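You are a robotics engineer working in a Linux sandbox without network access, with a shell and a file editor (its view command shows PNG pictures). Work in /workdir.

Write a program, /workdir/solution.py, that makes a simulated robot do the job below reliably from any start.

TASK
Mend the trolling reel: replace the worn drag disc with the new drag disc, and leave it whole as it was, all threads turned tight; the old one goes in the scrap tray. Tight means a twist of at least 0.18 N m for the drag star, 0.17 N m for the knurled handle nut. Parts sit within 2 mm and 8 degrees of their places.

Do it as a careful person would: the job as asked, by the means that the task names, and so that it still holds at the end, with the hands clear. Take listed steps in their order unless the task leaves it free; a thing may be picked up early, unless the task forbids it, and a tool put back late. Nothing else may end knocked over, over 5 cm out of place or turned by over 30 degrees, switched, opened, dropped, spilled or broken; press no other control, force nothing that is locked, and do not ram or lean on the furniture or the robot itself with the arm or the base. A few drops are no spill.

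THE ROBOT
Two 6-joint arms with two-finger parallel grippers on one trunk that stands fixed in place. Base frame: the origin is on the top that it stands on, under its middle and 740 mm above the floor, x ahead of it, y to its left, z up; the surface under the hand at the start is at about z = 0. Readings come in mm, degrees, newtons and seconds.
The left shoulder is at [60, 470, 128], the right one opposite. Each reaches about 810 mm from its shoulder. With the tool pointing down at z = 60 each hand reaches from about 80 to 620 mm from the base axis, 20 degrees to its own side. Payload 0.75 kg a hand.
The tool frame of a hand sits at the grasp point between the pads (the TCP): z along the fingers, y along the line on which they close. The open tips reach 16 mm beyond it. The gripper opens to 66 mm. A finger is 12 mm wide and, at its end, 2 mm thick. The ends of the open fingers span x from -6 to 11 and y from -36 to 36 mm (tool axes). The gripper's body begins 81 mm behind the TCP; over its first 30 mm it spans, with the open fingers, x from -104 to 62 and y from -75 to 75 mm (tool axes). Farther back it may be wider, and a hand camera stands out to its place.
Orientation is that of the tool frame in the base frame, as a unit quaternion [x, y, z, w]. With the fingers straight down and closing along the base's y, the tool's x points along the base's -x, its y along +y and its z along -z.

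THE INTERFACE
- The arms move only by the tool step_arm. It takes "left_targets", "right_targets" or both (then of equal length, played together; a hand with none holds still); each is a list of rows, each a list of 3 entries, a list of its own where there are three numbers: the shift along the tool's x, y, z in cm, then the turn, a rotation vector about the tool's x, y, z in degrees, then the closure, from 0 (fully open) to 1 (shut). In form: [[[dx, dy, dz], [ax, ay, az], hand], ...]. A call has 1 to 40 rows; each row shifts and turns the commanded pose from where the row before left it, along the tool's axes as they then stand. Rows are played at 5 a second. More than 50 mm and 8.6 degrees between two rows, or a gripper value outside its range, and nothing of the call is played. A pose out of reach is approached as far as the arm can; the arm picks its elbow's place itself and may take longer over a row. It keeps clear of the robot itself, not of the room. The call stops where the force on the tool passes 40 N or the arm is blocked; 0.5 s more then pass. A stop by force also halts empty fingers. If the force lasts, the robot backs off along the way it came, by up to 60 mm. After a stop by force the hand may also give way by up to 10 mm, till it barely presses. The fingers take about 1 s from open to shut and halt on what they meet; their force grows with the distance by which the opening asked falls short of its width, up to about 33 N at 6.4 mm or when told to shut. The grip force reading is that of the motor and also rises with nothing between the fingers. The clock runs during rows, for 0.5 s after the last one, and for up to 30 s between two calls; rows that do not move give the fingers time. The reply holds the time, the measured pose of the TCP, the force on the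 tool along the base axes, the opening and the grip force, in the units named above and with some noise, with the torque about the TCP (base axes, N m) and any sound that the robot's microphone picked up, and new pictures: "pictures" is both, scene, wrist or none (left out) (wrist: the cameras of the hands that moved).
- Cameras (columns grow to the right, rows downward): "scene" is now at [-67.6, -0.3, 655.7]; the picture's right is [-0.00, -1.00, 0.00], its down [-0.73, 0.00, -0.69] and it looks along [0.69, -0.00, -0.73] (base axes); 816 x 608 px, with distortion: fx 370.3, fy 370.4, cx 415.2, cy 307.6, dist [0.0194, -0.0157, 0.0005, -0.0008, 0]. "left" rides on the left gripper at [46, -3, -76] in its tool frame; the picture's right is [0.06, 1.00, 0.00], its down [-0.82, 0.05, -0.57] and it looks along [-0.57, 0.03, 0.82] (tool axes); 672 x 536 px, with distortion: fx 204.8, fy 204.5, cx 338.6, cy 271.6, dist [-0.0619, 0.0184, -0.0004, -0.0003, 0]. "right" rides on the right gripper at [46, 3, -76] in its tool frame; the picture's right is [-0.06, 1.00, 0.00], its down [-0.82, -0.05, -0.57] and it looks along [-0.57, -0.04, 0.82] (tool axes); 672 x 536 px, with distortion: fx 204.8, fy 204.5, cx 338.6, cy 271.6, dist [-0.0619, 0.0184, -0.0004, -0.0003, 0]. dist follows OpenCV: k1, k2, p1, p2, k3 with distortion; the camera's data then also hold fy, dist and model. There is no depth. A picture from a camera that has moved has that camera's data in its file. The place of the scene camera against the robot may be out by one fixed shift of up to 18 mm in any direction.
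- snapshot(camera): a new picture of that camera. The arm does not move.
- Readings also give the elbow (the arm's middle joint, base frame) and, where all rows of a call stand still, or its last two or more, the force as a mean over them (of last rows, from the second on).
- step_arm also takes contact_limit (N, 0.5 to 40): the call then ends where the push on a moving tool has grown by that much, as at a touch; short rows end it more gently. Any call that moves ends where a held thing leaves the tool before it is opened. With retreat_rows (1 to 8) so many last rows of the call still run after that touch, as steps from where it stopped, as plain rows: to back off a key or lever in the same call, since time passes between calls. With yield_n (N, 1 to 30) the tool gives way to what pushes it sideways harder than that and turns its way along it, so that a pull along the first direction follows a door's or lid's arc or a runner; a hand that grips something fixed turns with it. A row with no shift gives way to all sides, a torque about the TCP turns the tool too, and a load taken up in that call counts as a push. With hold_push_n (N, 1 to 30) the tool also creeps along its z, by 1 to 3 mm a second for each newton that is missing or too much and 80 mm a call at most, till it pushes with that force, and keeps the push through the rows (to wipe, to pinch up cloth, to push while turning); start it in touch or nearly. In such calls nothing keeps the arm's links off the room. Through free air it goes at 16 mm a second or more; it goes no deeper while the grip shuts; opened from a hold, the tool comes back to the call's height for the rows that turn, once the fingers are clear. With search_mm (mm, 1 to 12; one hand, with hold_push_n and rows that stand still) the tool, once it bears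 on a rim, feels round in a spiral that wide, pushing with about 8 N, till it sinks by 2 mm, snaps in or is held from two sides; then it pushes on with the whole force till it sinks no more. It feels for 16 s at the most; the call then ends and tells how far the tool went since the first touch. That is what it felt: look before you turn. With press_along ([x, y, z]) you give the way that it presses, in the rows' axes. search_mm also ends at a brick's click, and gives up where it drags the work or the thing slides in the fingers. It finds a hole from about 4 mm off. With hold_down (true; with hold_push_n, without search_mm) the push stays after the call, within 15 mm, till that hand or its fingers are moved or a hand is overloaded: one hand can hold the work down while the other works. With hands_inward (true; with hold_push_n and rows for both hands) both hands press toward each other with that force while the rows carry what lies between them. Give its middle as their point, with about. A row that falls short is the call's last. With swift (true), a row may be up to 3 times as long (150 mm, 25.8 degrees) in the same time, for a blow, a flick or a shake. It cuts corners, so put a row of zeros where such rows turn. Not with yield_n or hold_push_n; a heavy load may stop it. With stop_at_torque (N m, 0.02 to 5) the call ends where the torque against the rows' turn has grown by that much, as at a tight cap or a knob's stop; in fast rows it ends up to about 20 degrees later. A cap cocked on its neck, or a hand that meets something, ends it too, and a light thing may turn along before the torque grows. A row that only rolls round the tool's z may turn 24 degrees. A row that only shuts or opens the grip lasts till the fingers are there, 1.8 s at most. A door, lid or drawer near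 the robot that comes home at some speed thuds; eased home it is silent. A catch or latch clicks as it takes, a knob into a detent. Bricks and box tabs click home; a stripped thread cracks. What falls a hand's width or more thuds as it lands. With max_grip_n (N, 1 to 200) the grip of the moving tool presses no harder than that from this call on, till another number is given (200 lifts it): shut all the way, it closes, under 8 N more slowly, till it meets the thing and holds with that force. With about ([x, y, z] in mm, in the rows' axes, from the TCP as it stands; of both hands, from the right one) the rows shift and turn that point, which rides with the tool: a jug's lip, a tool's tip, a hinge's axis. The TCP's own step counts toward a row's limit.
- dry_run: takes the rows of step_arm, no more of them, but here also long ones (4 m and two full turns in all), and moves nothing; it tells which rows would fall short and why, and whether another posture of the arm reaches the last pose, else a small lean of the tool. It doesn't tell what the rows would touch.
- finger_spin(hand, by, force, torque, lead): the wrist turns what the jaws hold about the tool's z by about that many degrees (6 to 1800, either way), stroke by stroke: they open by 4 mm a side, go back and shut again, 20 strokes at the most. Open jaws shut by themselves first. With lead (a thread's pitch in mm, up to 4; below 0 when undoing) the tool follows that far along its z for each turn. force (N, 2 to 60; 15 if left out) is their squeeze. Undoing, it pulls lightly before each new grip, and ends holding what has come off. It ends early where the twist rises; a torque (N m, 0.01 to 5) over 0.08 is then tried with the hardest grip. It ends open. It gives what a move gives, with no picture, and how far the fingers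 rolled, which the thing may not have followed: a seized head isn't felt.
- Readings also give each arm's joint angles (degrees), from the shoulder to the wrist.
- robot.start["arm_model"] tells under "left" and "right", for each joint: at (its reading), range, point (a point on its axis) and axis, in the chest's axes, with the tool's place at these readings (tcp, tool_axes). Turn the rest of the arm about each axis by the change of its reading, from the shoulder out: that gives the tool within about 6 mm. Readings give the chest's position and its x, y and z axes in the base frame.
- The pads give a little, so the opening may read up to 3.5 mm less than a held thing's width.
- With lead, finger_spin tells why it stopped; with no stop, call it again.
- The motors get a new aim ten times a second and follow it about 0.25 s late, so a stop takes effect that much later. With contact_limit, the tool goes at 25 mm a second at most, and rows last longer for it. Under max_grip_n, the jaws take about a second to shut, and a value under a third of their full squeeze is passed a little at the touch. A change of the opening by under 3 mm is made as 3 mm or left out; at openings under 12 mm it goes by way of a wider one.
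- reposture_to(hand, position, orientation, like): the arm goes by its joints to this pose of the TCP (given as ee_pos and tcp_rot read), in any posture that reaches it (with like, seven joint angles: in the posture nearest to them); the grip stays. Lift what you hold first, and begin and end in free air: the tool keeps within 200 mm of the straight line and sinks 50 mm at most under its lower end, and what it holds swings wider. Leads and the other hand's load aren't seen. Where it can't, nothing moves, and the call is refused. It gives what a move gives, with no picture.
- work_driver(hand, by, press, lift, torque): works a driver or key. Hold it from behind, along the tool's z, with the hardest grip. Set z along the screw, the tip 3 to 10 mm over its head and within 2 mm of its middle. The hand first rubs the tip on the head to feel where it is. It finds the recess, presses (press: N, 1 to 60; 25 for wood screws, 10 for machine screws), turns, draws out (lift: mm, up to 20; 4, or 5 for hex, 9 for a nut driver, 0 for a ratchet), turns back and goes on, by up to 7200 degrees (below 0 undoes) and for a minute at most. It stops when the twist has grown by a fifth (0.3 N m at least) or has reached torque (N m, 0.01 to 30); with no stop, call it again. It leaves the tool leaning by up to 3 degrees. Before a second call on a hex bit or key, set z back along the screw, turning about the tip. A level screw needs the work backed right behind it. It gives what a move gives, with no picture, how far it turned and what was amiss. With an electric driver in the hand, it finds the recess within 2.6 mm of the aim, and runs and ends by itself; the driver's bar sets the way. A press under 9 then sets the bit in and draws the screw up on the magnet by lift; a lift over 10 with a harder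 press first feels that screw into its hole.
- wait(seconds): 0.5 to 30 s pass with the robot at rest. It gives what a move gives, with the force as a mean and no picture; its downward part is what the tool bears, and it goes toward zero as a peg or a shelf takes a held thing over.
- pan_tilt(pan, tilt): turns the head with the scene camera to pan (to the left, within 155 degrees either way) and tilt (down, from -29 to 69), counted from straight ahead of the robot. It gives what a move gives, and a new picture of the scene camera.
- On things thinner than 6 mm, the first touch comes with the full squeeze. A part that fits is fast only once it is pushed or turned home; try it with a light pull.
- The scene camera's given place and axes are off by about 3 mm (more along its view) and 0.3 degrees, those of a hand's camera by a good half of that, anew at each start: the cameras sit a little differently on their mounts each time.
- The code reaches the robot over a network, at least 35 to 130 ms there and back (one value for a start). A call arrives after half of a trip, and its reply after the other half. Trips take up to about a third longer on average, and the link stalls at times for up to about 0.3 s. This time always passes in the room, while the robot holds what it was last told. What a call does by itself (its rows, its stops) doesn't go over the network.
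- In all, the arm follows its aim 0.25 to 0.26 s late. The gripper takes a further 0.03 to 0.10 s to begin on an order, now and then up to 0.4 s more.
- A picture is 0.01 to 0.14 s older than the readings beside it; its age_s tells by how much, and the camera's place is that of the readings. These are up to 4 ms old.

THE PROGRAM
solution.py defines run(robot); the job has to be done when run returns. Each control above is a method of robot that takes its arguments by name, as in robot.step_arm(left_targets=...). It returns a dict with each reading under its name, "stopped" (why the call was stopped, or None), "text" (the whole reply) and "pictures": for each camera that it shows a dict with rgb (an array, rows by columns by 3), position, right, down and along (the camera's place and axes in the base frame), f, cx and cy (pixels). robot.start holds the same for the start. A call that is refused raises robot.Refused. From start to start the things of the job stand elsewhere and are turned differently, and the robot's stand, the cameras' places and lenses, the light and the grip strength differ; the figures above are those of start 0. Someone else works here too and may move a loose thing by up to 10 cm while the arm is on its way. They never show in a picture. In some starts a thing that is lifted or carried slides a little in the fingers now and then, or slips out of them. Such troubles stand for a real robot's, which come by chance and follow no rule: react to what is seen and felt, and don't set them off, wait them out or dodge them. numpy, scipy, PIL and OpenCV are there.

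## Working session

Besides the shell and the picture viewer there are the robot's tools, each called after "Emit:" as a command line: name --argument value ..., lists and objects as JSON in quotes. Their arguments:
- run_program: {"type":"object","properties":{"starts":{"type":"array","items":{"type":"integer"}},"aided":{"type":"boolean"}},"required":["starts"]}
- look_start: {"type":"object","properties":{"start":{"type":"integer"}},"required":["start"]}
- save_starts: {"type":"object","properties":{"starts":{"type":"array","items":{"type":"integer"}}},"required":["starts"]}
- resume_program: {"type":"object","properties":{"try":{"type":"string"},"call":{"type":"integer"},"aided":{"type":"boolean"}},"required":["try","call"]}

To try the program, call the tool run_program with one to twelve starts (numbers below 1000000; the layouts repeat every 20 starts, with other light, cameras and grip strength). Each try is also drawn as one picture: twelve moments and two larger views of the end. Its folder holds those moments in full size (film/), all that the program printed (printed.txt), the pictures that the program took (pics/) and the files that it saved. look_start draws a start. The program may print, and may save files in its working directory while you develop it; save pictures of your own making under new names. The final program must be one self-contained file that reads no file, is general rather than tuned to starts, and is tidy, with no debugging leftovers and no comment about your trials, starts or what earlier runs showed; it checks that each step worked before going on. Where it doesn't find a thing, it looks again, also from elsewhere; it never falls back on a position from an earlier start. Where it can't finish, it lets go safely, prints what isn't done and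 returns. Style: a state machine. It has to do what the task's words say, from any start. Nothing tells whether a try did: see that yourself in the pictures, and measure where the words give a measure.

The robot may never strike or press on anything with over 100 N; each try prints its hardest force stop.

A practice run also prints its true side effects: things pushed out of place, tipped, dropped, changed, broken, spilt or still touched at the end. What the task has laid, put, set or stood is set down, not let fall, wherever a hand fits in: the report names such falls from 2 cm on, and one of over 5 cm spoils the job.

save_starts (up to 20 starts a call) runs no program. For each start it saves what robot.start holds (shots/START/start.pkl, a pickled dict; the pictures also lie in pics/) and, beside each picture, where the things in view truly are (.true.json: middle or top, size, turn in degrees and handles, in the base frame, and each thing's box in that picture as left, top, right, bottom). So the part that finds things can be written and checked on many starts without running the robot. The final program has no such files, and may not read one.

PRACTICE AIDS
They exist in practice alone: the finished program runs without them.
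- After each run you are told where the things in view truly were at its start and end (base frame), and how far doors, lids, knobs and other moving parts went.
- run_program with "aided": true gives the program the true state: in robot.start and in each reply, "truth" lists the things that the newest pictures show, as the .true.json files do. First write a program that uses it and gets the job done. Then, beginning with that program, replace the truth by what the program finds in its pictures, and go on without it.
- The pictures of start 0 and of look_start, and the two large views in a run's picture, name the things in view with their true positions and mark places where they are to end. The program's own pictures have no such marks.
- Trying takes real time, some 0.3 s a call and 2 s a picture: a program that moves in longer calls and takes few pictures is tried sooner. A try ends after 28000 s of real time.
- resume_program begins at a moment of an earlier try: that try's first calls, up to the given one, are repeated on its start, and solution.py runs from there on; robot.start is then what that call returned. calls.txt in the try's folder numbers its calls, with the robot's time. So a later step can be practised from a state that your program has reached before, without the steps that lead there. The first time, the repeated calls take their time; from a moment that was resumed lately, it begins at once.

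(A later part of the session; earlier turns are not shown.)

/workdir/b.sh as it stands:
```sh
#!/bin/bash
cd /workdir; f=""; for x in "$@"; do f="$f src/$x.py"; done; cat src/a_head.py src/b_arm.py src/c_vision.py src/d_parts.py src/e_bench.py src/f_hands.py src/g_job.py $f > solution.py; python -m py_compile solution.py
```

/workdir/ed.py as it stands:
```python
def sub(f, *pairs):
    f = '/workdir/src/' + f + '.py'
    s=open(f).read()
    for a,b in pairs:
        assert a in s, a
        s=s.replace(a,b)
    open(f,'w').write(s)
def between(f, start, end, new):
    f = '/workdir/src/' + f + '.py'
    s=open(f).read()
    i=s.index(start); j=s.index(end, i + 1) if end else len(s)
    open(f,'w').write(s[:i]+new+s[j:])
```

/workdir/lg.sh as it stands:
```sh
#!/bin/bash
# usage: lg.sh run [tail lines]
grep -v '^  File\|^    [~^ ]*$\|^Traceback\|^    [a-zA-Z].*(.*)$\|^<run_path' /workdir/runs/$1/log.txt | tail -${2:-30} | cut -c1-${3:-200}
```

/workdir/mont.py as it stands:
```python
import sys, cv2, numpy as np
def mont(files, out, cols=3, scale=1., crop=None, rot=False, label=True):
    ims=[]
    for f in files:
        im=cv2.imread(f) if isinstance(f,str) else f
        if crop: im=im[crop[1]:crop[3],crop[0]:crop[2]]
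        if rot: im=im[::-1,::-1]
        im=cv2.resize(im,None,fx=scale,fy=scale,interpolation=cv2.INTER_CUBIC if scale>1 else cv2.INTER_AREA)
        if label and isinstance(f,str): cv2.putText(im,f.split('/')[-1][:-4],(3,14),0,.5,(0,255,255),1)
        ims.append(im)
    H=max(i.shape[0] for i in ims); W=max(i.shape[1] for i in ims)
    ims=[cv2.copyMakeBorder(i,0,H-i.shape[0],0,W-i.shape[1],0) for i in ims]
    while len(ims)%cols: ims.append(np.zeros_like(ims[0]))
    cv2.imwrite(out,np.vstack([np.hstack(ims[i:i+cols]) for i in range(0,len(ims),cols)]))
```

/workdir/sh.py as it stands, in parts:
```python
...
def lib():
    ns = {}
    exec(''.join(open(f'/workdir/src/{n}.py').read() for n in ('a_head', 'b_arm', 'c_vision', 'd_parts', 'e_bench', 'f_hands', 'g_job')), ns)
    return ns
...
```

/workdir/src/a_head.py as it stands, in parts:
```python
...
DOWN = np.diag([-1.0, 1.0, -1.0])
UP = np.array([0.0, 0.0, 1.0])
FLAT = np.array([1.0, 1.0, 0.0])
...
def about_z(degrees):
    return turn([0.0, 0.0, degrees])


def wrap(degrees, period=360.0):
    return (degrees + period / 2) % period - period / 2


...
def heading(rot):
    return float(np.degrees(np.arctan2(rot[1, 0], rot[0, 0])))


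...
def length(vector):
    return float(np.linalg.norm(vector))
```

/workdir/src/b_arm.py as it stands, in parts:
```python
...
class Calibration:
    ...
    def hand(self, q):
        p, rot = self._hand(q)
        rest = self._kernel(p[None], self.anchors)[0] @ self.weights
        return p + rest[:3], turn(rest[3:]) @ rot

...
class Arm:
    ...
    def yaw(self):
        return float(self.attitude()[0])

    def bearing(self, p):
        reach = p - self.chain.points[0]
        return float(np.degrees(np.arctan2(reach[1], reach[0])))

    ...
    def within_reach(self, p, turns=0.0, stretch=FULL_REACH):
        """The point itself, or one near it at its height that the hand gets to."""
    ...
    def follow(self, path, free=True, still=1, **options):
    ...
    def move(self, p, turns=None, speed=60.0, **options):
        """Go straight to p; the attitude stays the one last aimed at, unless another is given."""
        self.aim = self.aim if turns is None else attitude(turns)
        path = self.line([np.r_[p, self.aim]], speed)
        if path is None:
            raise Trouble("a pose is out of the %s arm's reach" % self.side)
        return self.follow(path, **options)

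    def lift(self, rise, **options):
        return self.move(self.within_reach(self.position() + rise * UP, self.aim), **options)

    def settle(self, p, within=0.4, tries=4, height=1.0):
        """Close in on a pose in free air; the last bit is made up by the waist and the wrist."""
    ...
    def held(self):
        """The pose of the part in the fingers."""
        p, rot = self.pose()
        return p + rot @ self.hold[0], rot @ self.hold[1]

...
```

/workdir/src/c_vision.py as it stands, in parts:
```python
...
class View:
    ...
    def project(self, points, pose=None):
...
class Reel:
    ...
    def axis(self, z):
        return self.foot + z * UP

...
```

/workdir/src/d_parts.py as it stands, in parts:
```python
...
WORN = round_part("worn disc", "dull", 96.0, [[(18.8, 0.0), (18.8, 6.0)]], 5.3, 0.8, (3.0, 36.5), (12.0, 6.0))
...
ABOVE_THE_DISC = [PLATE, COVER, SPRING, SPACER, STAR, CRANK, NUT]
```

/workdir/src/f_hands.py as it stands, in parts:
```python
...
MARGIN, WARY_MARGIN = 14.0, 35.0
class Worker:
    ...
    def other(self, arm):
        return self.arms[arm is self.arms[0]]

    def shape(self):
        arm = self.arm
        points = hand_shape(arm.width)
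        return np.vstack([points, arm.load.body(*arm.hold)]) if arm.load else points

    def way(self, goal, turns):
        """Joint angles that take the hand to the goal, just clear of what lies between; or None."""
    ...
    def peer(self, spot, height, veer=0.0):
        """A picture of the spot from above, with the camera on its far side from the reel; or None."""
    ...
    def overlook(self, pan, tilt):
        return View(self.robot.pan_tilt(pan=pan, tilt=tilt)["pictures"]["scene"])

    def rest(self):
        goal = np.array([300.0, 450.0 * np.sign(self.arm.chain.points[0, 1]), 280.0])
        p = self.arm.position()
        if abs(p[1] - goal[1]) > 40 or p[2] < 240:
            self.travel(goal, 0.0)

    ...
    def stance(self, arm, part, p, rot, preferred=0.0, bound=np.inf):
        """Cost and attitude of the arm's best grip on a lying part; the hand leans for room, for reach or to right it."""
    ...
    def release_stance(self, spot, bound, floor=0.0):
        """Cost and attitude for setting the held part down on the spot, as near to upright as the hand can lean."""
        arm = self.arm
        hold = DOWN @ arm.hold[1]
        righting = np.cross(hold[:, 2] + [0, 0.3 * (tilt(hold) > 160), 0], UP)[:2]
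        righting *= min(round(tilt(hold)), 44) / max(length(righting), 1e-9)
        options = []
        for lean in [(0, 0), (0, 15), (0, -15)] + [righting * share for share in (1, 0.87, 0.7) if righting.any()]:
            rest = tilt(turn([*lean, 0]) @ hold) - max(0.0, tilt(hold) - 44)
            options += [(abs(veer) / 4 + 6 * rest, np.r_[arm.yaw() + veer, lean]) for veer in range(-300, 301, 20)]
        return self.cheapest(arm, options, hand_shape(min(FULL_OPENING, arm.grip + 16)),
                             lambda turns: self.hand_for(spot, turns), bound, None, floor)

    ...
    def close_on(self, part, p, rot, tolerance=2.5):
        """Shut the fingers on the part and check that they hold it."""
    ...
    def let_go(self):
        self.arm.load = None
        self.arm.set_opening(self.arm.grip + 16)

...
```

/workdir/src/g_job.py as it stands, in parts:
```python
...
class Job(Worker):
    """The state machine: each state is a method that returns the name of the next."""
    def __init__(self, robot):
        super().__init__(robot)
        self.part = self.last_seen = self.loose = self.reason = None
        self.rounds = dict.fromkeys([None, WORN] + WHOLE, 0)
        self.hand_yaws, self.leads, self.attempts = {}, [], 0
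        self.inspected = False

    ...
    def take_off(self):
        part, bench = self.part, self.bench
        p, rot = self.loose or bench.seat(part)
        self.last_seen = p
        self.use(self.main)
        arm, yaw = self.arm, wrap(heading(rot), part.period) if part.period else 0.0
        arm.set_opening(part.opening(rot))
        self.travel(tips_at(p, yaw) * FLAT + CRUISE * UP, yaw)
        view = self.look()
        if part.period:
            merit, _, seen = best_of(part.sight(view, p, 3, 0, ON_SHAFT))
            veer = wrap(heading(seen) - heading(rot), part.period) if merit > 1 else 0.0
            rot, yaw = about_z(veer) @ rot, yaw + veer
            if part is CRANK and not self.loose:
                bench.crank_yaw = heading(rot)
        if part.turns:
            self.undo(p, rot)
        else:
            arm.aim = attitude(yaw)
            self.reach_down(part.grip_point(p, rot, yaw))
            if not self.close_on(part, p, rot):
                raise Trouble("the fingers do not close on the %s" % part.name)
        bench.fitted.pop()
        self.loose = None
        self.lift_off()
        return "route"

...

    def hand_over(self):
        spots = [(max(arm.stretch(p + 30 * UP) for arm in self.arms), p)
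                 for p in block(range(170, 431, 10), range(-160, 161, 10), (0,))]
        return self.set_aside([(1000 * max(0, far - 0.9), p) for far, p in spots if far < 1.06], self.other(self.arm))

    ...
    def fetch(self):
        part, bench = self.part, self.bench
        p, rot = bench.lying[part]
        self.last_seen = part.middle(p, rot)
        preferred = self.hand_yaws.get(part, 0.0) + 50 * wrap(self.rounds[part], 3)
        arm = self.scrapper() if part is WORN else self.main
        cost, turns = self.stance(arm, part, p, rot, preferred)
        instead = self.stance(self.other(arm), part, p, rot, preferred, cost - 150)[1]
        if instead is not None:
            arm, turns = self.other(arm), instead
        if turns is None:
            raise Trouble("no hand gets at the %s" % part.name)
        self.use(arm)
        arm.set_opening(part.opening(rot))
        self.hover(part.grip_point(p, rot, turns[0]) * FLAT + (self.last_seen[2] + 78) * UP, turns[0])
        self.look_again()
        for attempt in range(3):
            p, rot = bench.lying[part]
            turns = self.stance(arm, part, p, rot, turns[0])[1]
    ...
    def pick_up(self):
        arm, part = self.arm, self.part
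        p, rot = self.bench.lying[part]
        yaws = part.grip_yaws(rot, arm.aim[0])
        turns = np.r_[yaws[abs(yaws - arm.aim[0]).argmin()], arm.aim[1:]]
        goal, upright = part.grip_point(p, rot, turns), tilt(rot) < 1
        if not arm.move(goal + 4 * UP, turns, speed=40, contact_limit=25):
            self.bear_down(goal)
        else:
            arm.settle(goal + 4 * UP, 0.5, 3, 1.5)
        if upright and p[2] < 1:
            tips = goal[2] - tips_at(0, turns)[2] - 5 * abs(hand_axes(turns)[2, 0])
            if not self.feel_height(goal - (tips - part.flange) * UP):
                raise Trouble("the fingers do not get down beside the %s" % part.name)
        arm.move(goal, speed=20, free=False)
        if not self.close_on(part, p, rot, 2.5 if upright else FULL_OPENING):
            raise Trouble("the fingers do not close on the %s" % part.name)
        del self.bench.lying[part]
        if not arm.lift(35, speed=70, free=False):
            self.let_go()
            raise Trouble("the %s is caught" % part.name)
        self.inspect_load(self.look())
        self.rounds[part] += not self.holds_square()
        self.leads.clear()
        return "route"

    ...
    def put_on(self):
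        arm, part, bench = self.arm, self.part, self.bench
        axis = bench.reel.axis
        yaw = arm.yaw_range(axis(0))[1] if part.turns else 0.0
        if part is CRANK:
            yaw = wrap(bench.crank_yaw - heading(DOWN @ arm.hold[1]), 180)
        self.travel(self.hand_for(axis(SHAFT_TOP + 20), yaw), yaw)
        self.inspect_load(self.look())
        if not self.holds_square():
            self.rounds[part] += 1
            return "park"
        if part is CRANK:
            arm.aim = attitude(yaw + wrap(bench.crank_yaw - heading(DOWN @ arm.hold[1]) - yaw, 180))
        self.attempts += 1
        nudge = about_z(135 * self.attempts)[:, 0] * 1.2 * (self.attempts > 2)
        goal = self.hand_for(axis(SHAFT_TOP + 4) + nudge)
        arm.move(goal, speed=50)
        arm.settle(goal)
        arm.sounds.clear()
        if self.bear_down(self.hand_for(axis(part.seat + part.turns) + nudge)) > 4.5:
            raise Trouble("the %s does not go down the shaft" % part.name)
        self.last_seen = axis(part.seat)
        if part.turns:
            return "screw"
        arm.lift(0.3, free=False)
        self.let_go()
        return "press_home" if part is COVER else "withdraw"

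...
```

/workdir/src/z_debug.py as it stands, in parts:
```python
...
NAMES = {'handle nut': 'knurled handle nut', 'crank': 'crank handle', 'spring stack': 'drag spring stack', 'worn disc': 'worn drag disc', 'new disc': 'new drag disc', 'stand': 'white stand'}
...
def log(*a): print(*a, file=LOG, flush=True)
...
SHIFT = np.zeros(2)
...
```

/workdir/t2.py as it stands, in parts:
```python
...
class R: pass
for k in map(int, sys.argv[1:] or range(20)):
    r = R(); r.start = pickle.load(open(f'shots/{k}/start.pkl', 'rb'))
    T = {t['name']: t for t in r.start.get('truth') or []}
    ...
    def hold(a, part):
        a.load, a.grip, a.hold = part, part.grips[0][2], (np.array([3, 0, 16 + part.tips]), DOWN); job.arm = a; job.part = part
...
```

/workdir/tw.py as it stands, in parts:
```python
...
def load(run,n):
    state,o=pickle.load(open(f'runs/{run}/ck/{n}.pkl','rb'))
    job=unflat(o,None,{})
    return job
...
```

```bash
cd /workdir && python - <<'EOF'
import pickle, cv2, numpy as np
from sh import *
L=lib(); ims=[]
for k in range(20):
    v=L['View'](pickle.load(open(f'shots/{k}/start.pkl','rb'))['pictures']['scene'])
    xs=np.arange(800,0,-4.); ys=np.arange(800,-800,-4.)
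    P=np.stack([*np.meshgrid(xs,ys,indexing='ij'),np.zeros((len(xs),len(ys)))],-1)
    im=cv2.remap(v.rgb[:,:,::-1].copy(),*v.project(P).astype(np.float32).transpose(2,0,1),cv2.INTER_LINEAR)
    cv2.rectangle(im,(int((800-540)/4),int((800-440)/4)),(int((800+540)/4),int((800-150)/4)),(0,255,0),1)
    cv2.putText(im,str(k),(3,14),0,.5,(0,255,255),1); ims.append(im)
mont(ims,'v/a.png',4)
EOF
```

```text
(no output)
```

View /workdir/v/a.png

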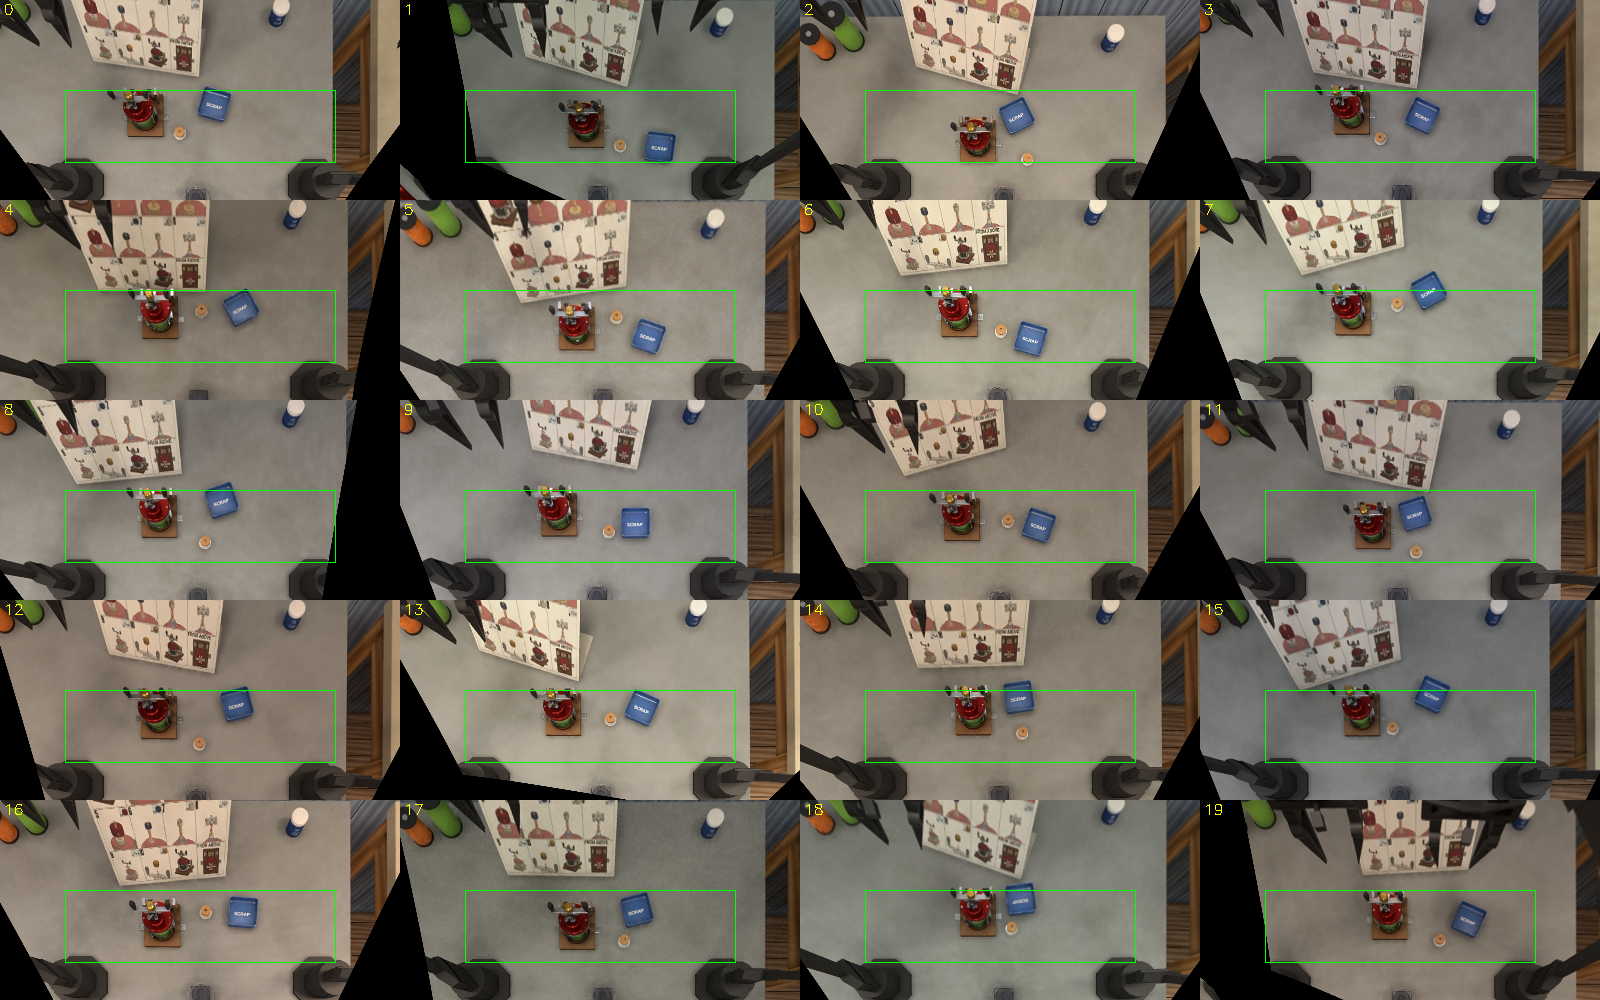

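```bash
cd /workdir && python - <<'EOF'
from ed import *
sub('f_hands', ('        hold = DOWN @ arm.hold[1]\n', '        hold, yaw = DOWN @ arm.hold[1], arm.yaw()\n'), ('np.r_[arm.yaw() + veer, lean]', 'np.r_[yaw + veer, lean]'))
EOF
python t2.py 5 1 | cut -c1-60; ./b.sh z_debug
```

```text
5 [250. 100.] 6.9s [366. 408.] r312 [282. 252.] r311 [306. 3
     worn [210. -40.] ->[-15.   0.   0.] scrap right [-20.  
1 [250.  50.] 6.9s [342. 324.] r318 [318. 276.] r323 [330. 2
     worn [ 280. -100.][-80.   0. -15.] ->[0. 0. 0.] scrap r
```

Emit:
run_program --starts '[1,5,7,13]' --aided true

```text
start 1: the program ran to its end; ended at 1190 s after 802 calls; force stops 0; side effects: none; picture: runs/030_start1/film.png
truly, at the start (base frame, mm): new drag disc middle [205.0, -83.0, 19.0], turned -85.0 degrees; drag spring stack middle [250.0, 50.0, 118.0], turned -90.0 degrees; crank handle middle [250.0, 50.0, 160.0], turned -90.0 degrees; gear cover middle [250.0, 50.0, 99.0], turned -90.0 degrees; drag star middle [250.0, 50.0, 138.0], turned -90.0 degrees; knurled handle nut middle [250.0, 50.0, 160.0], turned -90.0 degrees; scrap tray top [196.0, -238.0, 4.0], turned -97.0 degrees; scrap tray middle [196.0, -238.0, 11.0], turned -97.0 degrees; white stand middle [205.0, -83.0, 8.0], turned -85.0 degrees; leaflet middle [593.0, 63.0, 133.0], turned -107.0 degrees
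truly, at the end (base frame, mm): drag spring stack middle [250.0, 50.0, 118.0], turned -90.0 degrees; crank handle middle [250.0, 50.0, 160.0], turned -90.0 degrees; gear cover middle [250.0, 50.0, 99.0], turned -91.0 degrees; drag star middle [250.0, 50.0, 138.0], turned -29.0 degrees; knurled handle nut middle [250.0, 50.0, 160.0], turned -71.0 degrees; worn drag disc middle [201.0, -235.0, 7.0], turned -51.0 degrees; scrap tray top [196.0, -238.0, 4.0], turned -97.0 degrees; scrap tray middle [196.0, -238.0, 11.0], turned -97.0 degrees
The new drag disc is fitted, the threads are tight and the worn disc lies in the scrap tray.

start 5: the program ran to its end; ended at 849 s after 489 calls; force stops 0; side effects: none; picture: runs/030_start5/film.png
truly, at the start (base frame, mm): new drag disc middle [327.0, -55.0, 19.0], turned -87.0 degrees; drag spring stack middle [250.0, 100.0, 118.0], turned -90.0 degrees; crank handle middle [250.0, 100.0, 160.0], turned -90.0 degrees; gear cover middle [250.0, 100.0, 99.0], turned -90.0 degrees; drag star middle [250.0, 100.0, 138.0], turned -90.0 degrees; knurled handle nut middle [250.0, 100.0, 160.0], turned -90.0 degrees; scrap tray top [248.0, -180.0, 4.0], turned -109.0 degrees; leaflet middle [514.0, 129.0, 133.0], turned -81.0 degrees; white stand middle [327.0, -55.0, 8.0], turned -87.0 degrees; scrap tray middle [248.0, -180.0, 11.0], turned -109.0 degrees
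truly, at the end (base frame, mm): main gear middle [250.0, 100.0, 92.0], turned -90.0 degrees; new drag disc middle [250.0, 100.0, 99.0], turned -139.0 degrees; pressure plate middle [92.0, 196.0, 6.0], turned -67.0 degrees; drag spring stack middle [191.0, 234.0, 4.0], turned -70.0 degrees; spacer sleeve middle [274.0, 314.0, 6.0], turned -90.0 degrees; crank handle middle [333.0, 385.0, 15.0], turned -110.0 degrees; gear cover middle [335.0, 221.0, 11.0], turned 10.0 degrees; drag star middle [262.0, 245.0, 5.0], turned 3.0 degrees; knurled handle nut middle [322.0, 277.0, 8.0], turned -16.0 degrees; worn drag disc middle [250.0, -178.0, 7.0], turned -70.0 degrees; scrap tray top [248.0, -180.0, 4.0], turned -109.0 degrees; scrap tray middle [248.0, -180.0, 11.0], turned -109.0 degrees; leaflet middle [514.0, 129.0, 133.0], turned -81.0 degrees; reel grease tub middle [670.0, -420.0, 23.0], turned -90.0 degrees
Stopped, because no hand gets at the pressure plate. Not done: the pressure plate is not refitted; the gear cover is not refitted; the spring stack is not refitted; the spacer sleeve is not refitted; the drag star is not refitted; the crank is not refitted; the handle nut is not refitted.

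start 7: the program ran to its end; ended at 1072 s after 731 calls; force stops 0; side effects: none; picture: runs/030_start7/film.png
truly, at the start (base frame, mm): new drag disc middle [366.0, 26.0, 19.0], turned -116.0 degrees; drag spring stack middle [300.0, 200.0, 118.0], turned -90.0 degrees; crank handle middle [300.0, 200.0, 160.0], turned -90.0 degrees; gear cover middle [300.0, 200.0, 99.0], turned -90.0 degrees; drag star middle [300.0, 200.0, 138.0], turned -90.0 degrees; knurled handle nut middle [300.0, 200.0, 160.0], turned -90.0 degrees; scrap tray top [417.0, -96.0, 4.0], turned -61.0 degrees; leaflet middle [637.0, 228.0, 133.0], turned -75.0 degrees; white stand middle [366.0, 26.0, 8.0], turned -116.0 degrees
truly, at the end (base frame, mm): drag spring stack middle [300.0, 200.0, 118.0], turned -90.0 degrees; crank handle middle [300.0, 200.0, 160.0], turned 89.0 degrees; gear cover middle [300.0, 200.0, 99.0], turned -90.0 degrees; drag star middle [300.0, 200.0, 138.0], turned -12.0 degrees; knurled handle nut middle [300.0, 200.0, 160.0], turned -86.0 degrees; worn drag disc middle [419.0, -96.0, 7.0], turned -90.0 degrees; scrap tray top [417.0, -95.0, 4.0], turned -61.0 degrees; scrap tray middle [417.0, -95.0, 11.0], turned -61.0 degrees
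The new drag disc is fitted, the threads are tight and the worn disc lies in the scrap tray.

start 13: the program ran to its end; ended at 1044 s after 701 calls; force stops 0; side effects: none; picture: runs/030_start13/film.png
truly, at the start (base frame, mm): new drag disc middle [312.0, -38.0, 19.0], turned -116.0 degrees; drag spring stack middle [300.0, 150.0, 118.0], turned -90.0 degrees; crank handle middle [300.0, 150.0, 160.0], turned -90.0 degrees; gear cover middle [300.0, 150.0, 99.0], turned -90.0 degrees; drag star middle [300.0, 150.0, 138.0], turned -90.0 degrees; knurled handle nut middle [300.0, 150.0, 160.0], turned -90.0 degrees; scrap tray top [354.0, -161.0, 4.0], turned -114.0 degrees; leaflet middle [622.0, 260.0, 133.0], turned -108.0 degrees; scrap tray middle [354.0, -161.0, 11.0], turned -114.0 degrees; white stand middle [312.0, -38.0, 8.0], turned -116.0 degrees
truly, at the end (base frame, mm): drag spring stack middle [300.0, 150.0, 118.0], turned -91.0 degrees; crank handle middle [300.0, 150.0, 160.0], turned -90.0 degrees; gear cover middle [300.0, 150.0, 99.0], turned -90.0 degrees; drag star middle [300.0, 150.0, 138.0], turned -17.0 degrees; knurled handle nut middle [300.0, 150.0, 160.0], turned -32.0 degrees; worn drag disc middle [358.0, -162.0, 7.0], turned -70.0 degrees; scrap tray top [354.0, -163.0, 4.0], turned -114.0 degrees; scrap tray middle [354.0, -163.0, 11.0], turned -114.0 degrees; leaflet middle [622.0, 260.0, 133.0], turned -108.0 degrees
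The new drag disc is fitted, the threads are tight and the worn disc lies in the scrap tray.
```

```bash
cd /workdir && ./lg.sh 030_start5 400 190 | grep -A32 '== fetch pressure' | head -50; grep -c . runs/030_start*/log.txt; grep -h RAISED runs/030_start{1,7,13}/log.txt | cut -c1-200
```

```text
== fetch pressure plate [left] call 402 t 600
    locate #62 pressure plate r 20 at [151.  180.9  -0.6] off [ 0.1 -0.4 -0.6] rot [-0.  -0.1 21.1] 0.54 | 0.60 true [150.4 180 0] yaw -69 tilt 0
    locate #63 pressure plate r 20 NONE | true [85.4 189 0] yaw -67 tilt 0
  RAISED Trouble('the pressure plate is not where it was') p [154.7 181.7  36.4] lean [-0.1 -0.5] yaw 20.6 w 32.9 f [ 2.1 -0.4  3.8] tw 0.05
== recover pressure plate [left] call 407 t 606
== search pressure plate [left] call 407 t 606
    reel #64 at [-103.1  100.9  113.5] innov [-1.8  2.3  1. ] [-0.2 -0.1 -0.1] sd 1.2
    likeliest #64 [150.9 181.3   0. ] 70  1.70 [ 86.2 191.1   2.7] tilt 0 yaw -1 true [85.4 189 0] yaw -67 tilt 0
    reel #65 at [-119.7  157.9   67.8] innov [ 0.9  0.8 -1.4] [-0.4  0.4 -0.2] sd 1.7
    likeliest #65 [ 86.2 191.1   8.7] 20  0.73 [ 89.  203.6  19. ] tilt 90 yaw -179 true [85.4 189 0] yaw -67 tilt 0
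    reel #66 at [-99.7 202.6 101.8] innov [-0.4  1.2 -0.5] [-0.5  0.4  0. ] sd 2.4
    likeliest #66 [150.9 281.3   0. ] 70  0.81 [179.1 237.5   8.5] tilt 0 yaw 0 true [85.4 189 0] yaw -67 tilt 0
    reel #67 at [-11.6  51.2 154.3] innov [-0.7  0.7  1.3] [-0.1 -0.2 -0.1] sd 0.8
    likeliest #67 [237.9 131.3   0. ] 70  1.36 [195.5  73.4  18.6] tilt 90 yaw -89 true [85.4 189 0] yaw -67 tilt 0
    reel #68 at [-62.9 -30.9 138.6] innov [-0.3  0.4  2.6] [-0.3  0.3  0.2] sd 0.9
    likeliest #68 [189.5  73.3  18.6] 20  none true [85.4 189 0] yaw -67 tilt 0
    likeliest #68 [189.5  73.3  18.6] 20 askew none true [85.4 189 0] yaw -67 tilt 0
    reel #69 at [ -6.5 152.8 104.2] innov [-0.4  2.2 -0.5] [-0.5 -0.2  0.2] sd 1.2
    likeliest #69 [237.9 231.3   0. ] 70  0.80 [304.8 210.5  26.6] tilt 90 yaw -50 true [85.4 189 0] yaw -67 tilt 0
    reel #70 at [-12.6 -76.7 140.4] innov [ 0.3 -1.1  1.6] [-0.   0.2  0.1] sd 0.8
    likeliest #70 [237.9  31.3   0. ] 70  1.29 [196.9 111.4  28.5] tilt 90 yaw -89 true [85.4 189 0] yaw -67 tilt 0
    reel #71 at [-65.4  12.3 148.8] innov [0.9 0.5 1.9] [-0.3  0.8  0. ] sd 1.1
    likeliest #71 [190.9 111.3  28.5] 20  none true [85.4 189 0] yaw -67 tilt 0
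    likeliest #71 [190.9 111.3  28.5] 20 askew none true [85.4 189 0] yaw -67 tilt 0
    likeliest #72 [237.9 331.3   0. ] 70  1.04 [303.1 267.7  18.5] tilt 90 yaw 139 true [85.4 189 0] yaw -67 tilt 0
    reel #73 at [ 47.7 179.5 102.7] innov [  3.7 -11.7   0.1] [ 4.3  2.2 -1.2] sd 7.2
    likeliest #73 [307.  272.3  18.5] 20  0.79 [310.8 270.6  30.9] tilt 140 yaw -61 true [85.4 189 0] yaw -67 tilt 0
    likeliest #73 [307.  272.3  18.5] 20 askew 0.77 [310.5 270.7  31.8] tilt 139 yaw -61 true [85.4 189 0] yaw -67 tilt 0
    reel #74 at [ 90.2  99.6 117.2] innov [1.8 2.  1.3] [-0.2  0.3 -0.1] sd 1.3
    likeliest #74 [324.9 181.3   0. ] 70  1.46 [360.9 140.6  27.7] tilt 90 yaw 90 true [85.4 189 0] yaw -67 tilt 0
    reel #75 at [130.5  60.9 192.6] innov [ 1.9 -0.3  2.5] [ 0.3  0.4 -0.1] sd 4.8
    likeliest #75 [366.9 140.6  27.7] 20  none true [85.4 189 0] yaw -67 tilt 0
    likeliest #75 [366.9 140.6  27.7] 20 askew none true [85.4 189 0] yaw -67 tilt 0
--
== fetch pressure plate [left] call 436 t 735
  RAISED Trouble('no hand gets at the pressure plate') p [132.9 406.  242.3] lean [-0.5 -0.2] yaw -2.6 w 66.0 f [ 1.9 -2.7  3.9] tw 0.08
== recover pressure plate [left] call 436 t 735
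== search pressure plate [left] call 436 t 735
    likeliest #78 [144.9 404.2   0. ] 70  1.05 [113.1 380.8  18.6] tilt 90 yaw 46 true [85.4 189 0] yaw -67 tilt 0
    likeliest #79 [117.4 376.6  18.6] 20  0.90 [128.  395.4  18.6] tilt 90 yaw 46 true [85.4 189 0] yaw -67 tilt 0
    likeliest #79 [117.4 376.6  18.6] 20 askew 1.17 [126.7 394.7  18.8] tilt 82 yaw 46 true [85.4 189 0] yaw -67 tilt 0
== fetch pressure plate [left] call 440 t 742
  RAISED Trouble('no hand gets at the pressure plate') p [105.3 382.  240.5] lean [ 0.6 -0.2] yaw -23.8 w 66.0 f [-0.9  3.2 -0.8] tw 0.09
== recover pressure plate [left] call 440 t 742
== search pressure plate [left] call 440 t 742
    reel #80 at [-122.4  309.2  241.6] innov [-8.3  9.5  1.2] [-0.8 -0.6  0.4] sd 8.2
    likeliest #80 [130.9 390.6   0. ] 70  0.94 [149.7 419.4  18.5] tilt 90 yaw 50 true [85.4 189 0] yaw -67 tilt 0
    reel #81 at [-101.2  319.2  240.1] innov [-1.5  6.2  1.6] [-0.6  0.3 -0. ] sd 3.4
    likeliest #81 [154.3 415.6  18.5] 20  1.16 [140.2 407.8  18.8] tilt 90 yaw 46 true [85.4 189 0] yaw -67 tilt 0
    likeliest #81 [154.3 415.6  18.5] 20 askew 1.29 [139.7 407.9  18.6] tilt 85 yaw 45 true [85.4 189 0] yaw -67 tilt 0
runs/030_start1/log.txt:362
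runs/030_start13/log.txt:309
runs/030_start5/log.txt:277
runs/030_start7/log.txt:315
  RAISED Trouble('the crank does not go down the shaft') p [301.5 140.9 170.3] lean [ 0.3 -0.3] yaw -89.4 w 17.8 f [ 1.9 -2.3  4.8] tw -0.13
```

```bash
cd /workdir && ./lg.sh 030_start13 400 200 | grep -A30 '== fetch crank' | head -34; ./lg.sh 030_start1 400 170 | grep -A48 '== hand_over worn' | grep -v reel | head -60
```

```text
== fetch crank [left] call 581 t 850
    reel #86 at [ 39.3 185.5  95.1] innov [-4.7 -0.1  1.4] [ 0.6 -1.3  1.7] sd 4.6
    locate #86 crank r 20 at [341.5 333.9  -1.3] off [ 0.4 -0.6 -1.3] rot [  0.5   0.4 -89.8] 0.74 | 0.75 true [338.4 332 0] yaw -90 tilt 0
    reel #87 at [ 38.7 185.6  52.6] innov [ 0.5  2.7 -7.8] [-3.4  0.2  0.2] sd 6.6
    locate #87 crank r 20 at [341.9 333.6  -0.1] off [ 0.4 -0.2 -0.1] rot [  1.1   0.8 -89.9] 0.59 | 0.64 true [338.4 332 0] yaw -90 tilt 0
== pick_up crank [left] call 586 t 857
  bear above 0.1 err [-0.2 -0.4  0.1] p [341.7 330.2  16.1] lean [ 0.1 -0. ] yaw -89.7 w 33.8 f [-2.3  0.5  8. ] tw -0.10
  close True [17.8] err [ 1.2 -1.   2.1] p [343.1 329.7  18.9] lean [ 0.4 -0.2] yaw -89.7 w 17.8 f [-0.8  0.2 -2.1] tw 0.10
    locate #88 crank r 12 at [342.9 332.4  35.1] off [-0.  -0.3 -0.7] rot [  0.5   1.1 -89.8] 0.58 | 0.56 true [339.4 332 36] yaw -89 tilt 0
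    hold [ 3.7 -0.1 19.6] [ 0.   0.  -0.2]
== put_on crank [left] call 596 t 870
    reel #89 at [  0.8  -2.6 194.6] innov [0.4 0.3 1.9] [-0.   0.2  0.1] sd 1.0
    locate #89 crank r 12 at [301.5 147.6 175.3] off [0.4 0.2 0.4] rot [  2.5  -0.1 -89.9] 0.69 | 0.55 true [300.4 147 175] yaw -89 tilt 1
    hold [ 4.   0.3 19.3] [ 0.   0.  -0.3]
  bear above 6.1 err [ 1.4 -1.2  6.1] p [301.5 140.9 170.3] lean [ 0.3 -0.3] yaw -89.4 w 17.8 f [ 1.9 -2.3  4.8] tw -0.13
  RAISED Trouble('the crank does not go down the shaft') p [301.5 140.9 170.3] lean [ 0.3 -0.3] yaw -89.4 w 17.8 f [ 1.9 -2.3  4.8] tw -0.13
== recover crank [left] call 604 t 882
  pull True p [301.5 140.8 175. ] lean [-0.1  0.3] yaw -89.6 w 17.8 f [-7.2  9.2 -4.1] tw 0.06
== put_on crank [left] call 607 t 886
    reel #90 at [ -1.1  -2.8 198.6] innov [0.5 0.3 1.8] [-0.   0.2  0.1] sd 1.1
    locate #90 crank r 12 at [299.5 147.2 179.5] off [0.  0.  0.1] rot [  2.4  -0.2 -89.8] 0.65 | 0.55 true [298.4 147 179] yaw -89 tilt 1
    hold [ 4.   0.3 19.2] [ 0.   0.  -0.3]
  bear above -0.3 err [ 0.9 -0.1 -0.3] p [301.  142.  163.9] lean [ 0.3 -0.2] yaw -89.6 w 17.8 f [ 1.9 -2.9 14.5] tw 0.02
== withdraw crank [left] call 618 t 900
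    reel #91 at [  2.3  -3.1 185.5] innov [0.3 0.8 1.9] [-0.2  0.2  0.1] sd 0.8
== fetch handle nut [left] call 621 t 902
    locate #92 handle nut r 20 at [378.8 425.2   0.4] off [ 1.4 -2.2  0.4] rot [ 0.  -0.  78.1] 0.89 | 1.00 true [374.4 423 0] yaw -18 tilt 0
    locate #93 handle nut r 20 at [379.1 424.9   1.1] off [ 0.4 -0.3  1.1] rot [ 0.  -0.  75.7] 0.84 | 0.99 true [374.4 423 0] yaw -18 tilt 0
== pick_up handle nut [left] call 626 t 912
  bear above -0.3 err [ 0.8  0.1 -0.3] p [379.1 427.9  15.7] lean [-0.3  0.2] yaw 106.9 w 39.1 f [-2.   1.2 13.8] tw -0.11
  close True [24.0] err [ 1.8 -1.3  3.1] p [380.1 426.5  22.6] lean [-0.6  0.5] yaw 106.6 w 24.0 f [-0.8  0.6 -2.2] tw -0.02
== hand_over worn disc [left] call 294 t 442
  place [ 290. -100.    0.] [-80.   0. -15.]
    locate #40 worn disc r 12 at [ 289.5 -102.9   64.7] off [ 0.4 -1.9 -0.1] rot [-11.6 -13.4 -80.6] 0.89 | 0.92 true [288.4 -102 60] yaw -170 tilt 16
    hold [ 1.2  0.1 17.5] [ 0.  0. -1.]
  bear above -1.0 err [-0.1 -1.3 -1. ] p [289.4 -98.7  21.1] lean [ -0.  -15.7] yaw -80.2 w 36.7 f [ 0.3 -2.5  6.2] tw -0.18
    locate #41 worn disc r 15 at [ 290.4 -101.3   -0.1] off [ 0.1  0.3 -0.1] rot [  0.2   0.3 -81.2] 0.89 | 0.99 true [289.4 -101 0] yaw -170 tilt 0
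== fetch worn disc [left] call 306 t 459
    locate #47 worn disc r 20 at [ 290.5 -104.5    1.4] off [ 0.1 -3.1  1.4] rot [  0.1   0.  -80.1] 0.79 | 0.97 true [289.4 -101 0] yaw -170 tilt 0
    locate #48 worn disc r 20 at [ 290.2 -105.     1.5] off [-0.3 -0.5  1.5] rot [  0.1   0.1 -81. ] 0.85 | 0.97 true [289.4 -101 0] yaw -170 tilt 0
== pick_up worn disc [right] call 323 t 493
  bear above 2.4 err [1.4 1.7 2.4] p [ 292.1 -106.2   18.4] lean [0.2 0.3] yaw -80.0 w 51.7 f [-1.1 -0.5  8. ] tw 0.04
  close True [36.7] err [0.5 0.1 0.5] p [ 291.2 -107.8   17.3] lean [ 0. -0.] yaw -80.2 w 36.7 f [ 5.5  8.8 -1.1] tw 0.02
    locate #49 worn disc r 12 at [ 289.8 -105.4   35.2] off [-0.2 -0.2 -0.6] rot [ -0.7  -0.9 -81.6] 0.89 | 0.90 true [289.4 -102 35] yaw -170 tilt 0
    hold [ 2.8 -0.2 17.9] [ 0.   0.  -1.8]
== scrap worn disc [right] call 333 t 504
    locate #50 worn disc r 12 at [ 226.5 -231.1  106.9] off [ 0.1  0.1 -0.3] rot [ 0.8 -0.4 -2.6] 0.89 | 0.89 true [225.4 -228 106] yaw -90 tilt 1
    hold [ 2.7 -0.1 18.3] [ 0.   0.  -2.8]
    tray True [ 204.2 -235.2   -0. ] true [200.4 -233 0] yaw -97 tilt 0
  bear above -0.5 err [ 1.3  1.3 -0.5] p [ 207.4 -232.1   21.8] lean [ 0.1 -0.2] yaw 40.2 w 36.7 f [ 1.2  0.5 11.4] tw -0.03
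    locate #51 worn disc r 15 at [ 206.1 -233.4    4.5] off [-0.3  0.   0.5] rot [-0.1  0.  36.3] 0.79 | 0.97 true [205.4 -230 4] yaw -51 tilt 0
    tray True [ 202.8 -235.3   -0. ] true [200.4 -233 0] yaw -97 tilt 0
== fetch new disc [right] call 347 t 525
    locate #53 new disc r 20 at [210.2 -79.6  17.3] off [-5.  -1.6  1.3] rot [ 0.   0.1 -0.6] 0.88 | 0.99 true [209.4 -78 16] yaw -85 tilt 0
    locate #54 new disc r 20 at [210.3 -79.8  16.9] off [ 0.1 -0.1  0.9] rot [-0.1  0.3 -0.1] 0.82 | 0.99 true [209.4 -78 16] yaw -85 tilt 0
== pick_up new disc [right] call 352 t 535
  close True [36.5] err [-0.7 -1.3 -1. ] p [212.6 -81.   31.5] lean [-0.1  0.1] yaw 0.1 w 36.5 f [-0.9 -0.2  3. ] tw 0.05
    locate #55 new disc r 12 at [209.6 -83.3  51.2] off [ 0.  -0.1  1.1] rot [-0.6  1.   0.1] 0.81 | 0.95 true [208.4 -82 50] yaw -85 tilt 0
    hold [ 2.3 -0.1 14.5] [0.  0.  0.4]
== hand_over new disc [right] call 359 t 543
  place [280. -90.   0.] [-0.4  0.   0. ]
    locate #56 new disc r 12 at [280.9 -89.7  64.2] off [-0.2  0.  -0.1] rot [0.5 1.  0.2] 0.82 | 0.97 true [279.4 -89 62] yaw -85 tilt 1
    hold [ 2.5 -0.1 14.6] [0.  0.  0.6]
  bear above 0.8 err [1.3 1.5 0.8] p [283.8 -88.4  15.8] lean [ 0.5 -0.2] yaw -0.2 w 36.5 f [-0.3 -0.6  9.1] tw 0.01
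    locate #57 new disc r 15 at [281.3 -89.3   0.3] off [0.1 0.1 0.3] rot [-0.1  0.2  1. ] 0.83 | 0.95 true [279.4 -88 0] yaw -84 tilt 0
== fetch new disc [right] call 369 t 557
    locate #58 new disc r 20 at [281.8 -89.4  -0.7] off [ 0.5 -0.1 -0.7] rot [-0.  -0.   2.5] 0.85 | 0.97 true [279.4 -88 0] yaw -84 tilt 0
    locate #59 new disc r 20 at [281.2 -89.2   0.2] off [-0.7  0.2  0.2] rot [-0.   0.3  2.8] 0.81 | 0.95 true [279.4 -88 0] yaw -84 tilt 0
== pick_up new disc [right] call 374 t 562
  bear above -0.2 err [-0.2  0.2 -0.2] p [284.  -89.1  15.8] lean [-0.   0.1] yaw -0.4 w 52.8 f [-0.1 -0.4  8.4] tw 0.00
  close True [36.5] err [-0.2 -0.8 -0.4] p [284.  -90.1  16.1] lean [-0.3 -0. ] yaw -0.3 w 36.5 f [ 4.9  7.8 -0.7] tw -0.02
    locate #60 new disc r 12 at [280.9 -90.   34.4] off [-0.1 -0.1  0.6] rot [-0.3  1.1  3.5] 0.80 | 1.00 true [279.4 -89 33] yaw -84 tilt 0
```

```bash
cd /workdir && python - <<'EOF'
from ed import *
sub('g_job',
 ('self.part = self.last_seen = self.loose = self.reason = None', 'self.part = self.last_seen = self.loose = self.handed = self.reason = None'),
 ('''        instead = self.stance(self.other(arm), part, p, rot, preferred, cost - 150)[1]
        if instead is not None:
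            arm, turns = self.other(arm), instead
''', '''        instead = self.stance(self.other(arm), part, p, rot, preferred, cost - 150)[1]
        if instead is not None and (turns is None or part is not self.handed):
            arm, turns = self.other(arm), instead
'''),
 ('''    def hand_over(self):
''', '''    def hand_over(self):
        self.handed = self.part
'''),
 ('''        arm, yaw = self.arm, wrap(heading(rot), part.period) if part.period else 0.0
''', '''        arm = self.arm
        yaw = arm.bearing(p) + wrap(heading(rot) - arm.bearing(p), part.period) if part.period else 0.0
'''),
 ('''            yaw = wrap(bench.crank_yaw - heading(DOWN @ arm.hold[1]), 180)
''', '''            veer = wrap(bench.crank_yaw - heading(DOWN @ arm.hold[1]) - arm.bearing(axis(0)))
            yaw = arm.bearing(axis(0)) + (veer if abs(veer) < 155 else wrap(veer, 180))
'''),
 ('''        arm.move(goal, speed=20, free=False)
        if not self.close_on(part, p, rot, 2.5''', '''        arm.move(goal, speed=20, free=False)
        arm.settle(goal, 1.2, 2, 1.2)
        if not self.close_on(part, p, rot, 2.5'''))
EOF
cat > src/x14.py <<'EOF'
# throw-away: drop every part somewhere on its way, then photograph where they lie
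RNG = np.random.default_rng(int(time.time()))
def drop(self):
    arm = self.arm; foot = self.bench.reel.foot
    a = RNG.uniform(-60, 200); goal = foot + about_z(a)[:, 0] * 220 + 75 * UP
    goal = arm.within_reach(goal, 0, 0.95); goal[0] = np.clip(goal[0], 170, 380)
    path = self.way(goal, arm.yaw() + RNG.uniform(-30, 30) * 0)
    far = [i for i, q in enumerate(path or []) if length((arm.calibration.hand(q)[0] - foot) * FLAT) > 32]
    if far:
        k = far[min(len(far) - 1, int(RNG.uniform(0, 1) ** 1.5 * 4))]
        arm.follow(path[:k + 1], still=0)
    log('  DROP at', arm.held()[0] - foot); self.let_go(); arm.lift(40)
    self.margin = WARY_MARGIN
    if self.part is WORN: return 'tour'
    return 'decide'
def tour(self):
    self.rest(); self.overlook(0, 60)
    for part in [WORN] + ABOVE_THE_DISC:
        t = TRUTH.get(NAMES.get(part.name, part.name)); log('LIES', part.name, t)
        if not t: continue
        self.part = part; c = np.r_[t['centre'][:2] + SHIFT, t['centre'][2]]
        if c[2] < -20 or length(self.arm.within_reach(c * FLAT + 110 * UP) - c * FLAT - 110 * UP) > 90: continue
        for k, (off, h, veer) in enumerate(((about_z(RNG.uniform(0, 360))[:, 0] * RNG.uniform(20, 60), 105, 0), (0, c[2] + 60, 35), (0, c[2] + 60, -25))):
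            try:
                if self.peer(c + off, h, veer): SHOTS[-1].update(kind=k, spot=c + off, shift=SHIFT.copy())
            except Trouble as e: log('  tour', e)
Job.park = Job.hand_over = Job.scrap = drop; Job.tour = tour
EOF
./b.sh z_debug x14
```

```text
(no output)
```

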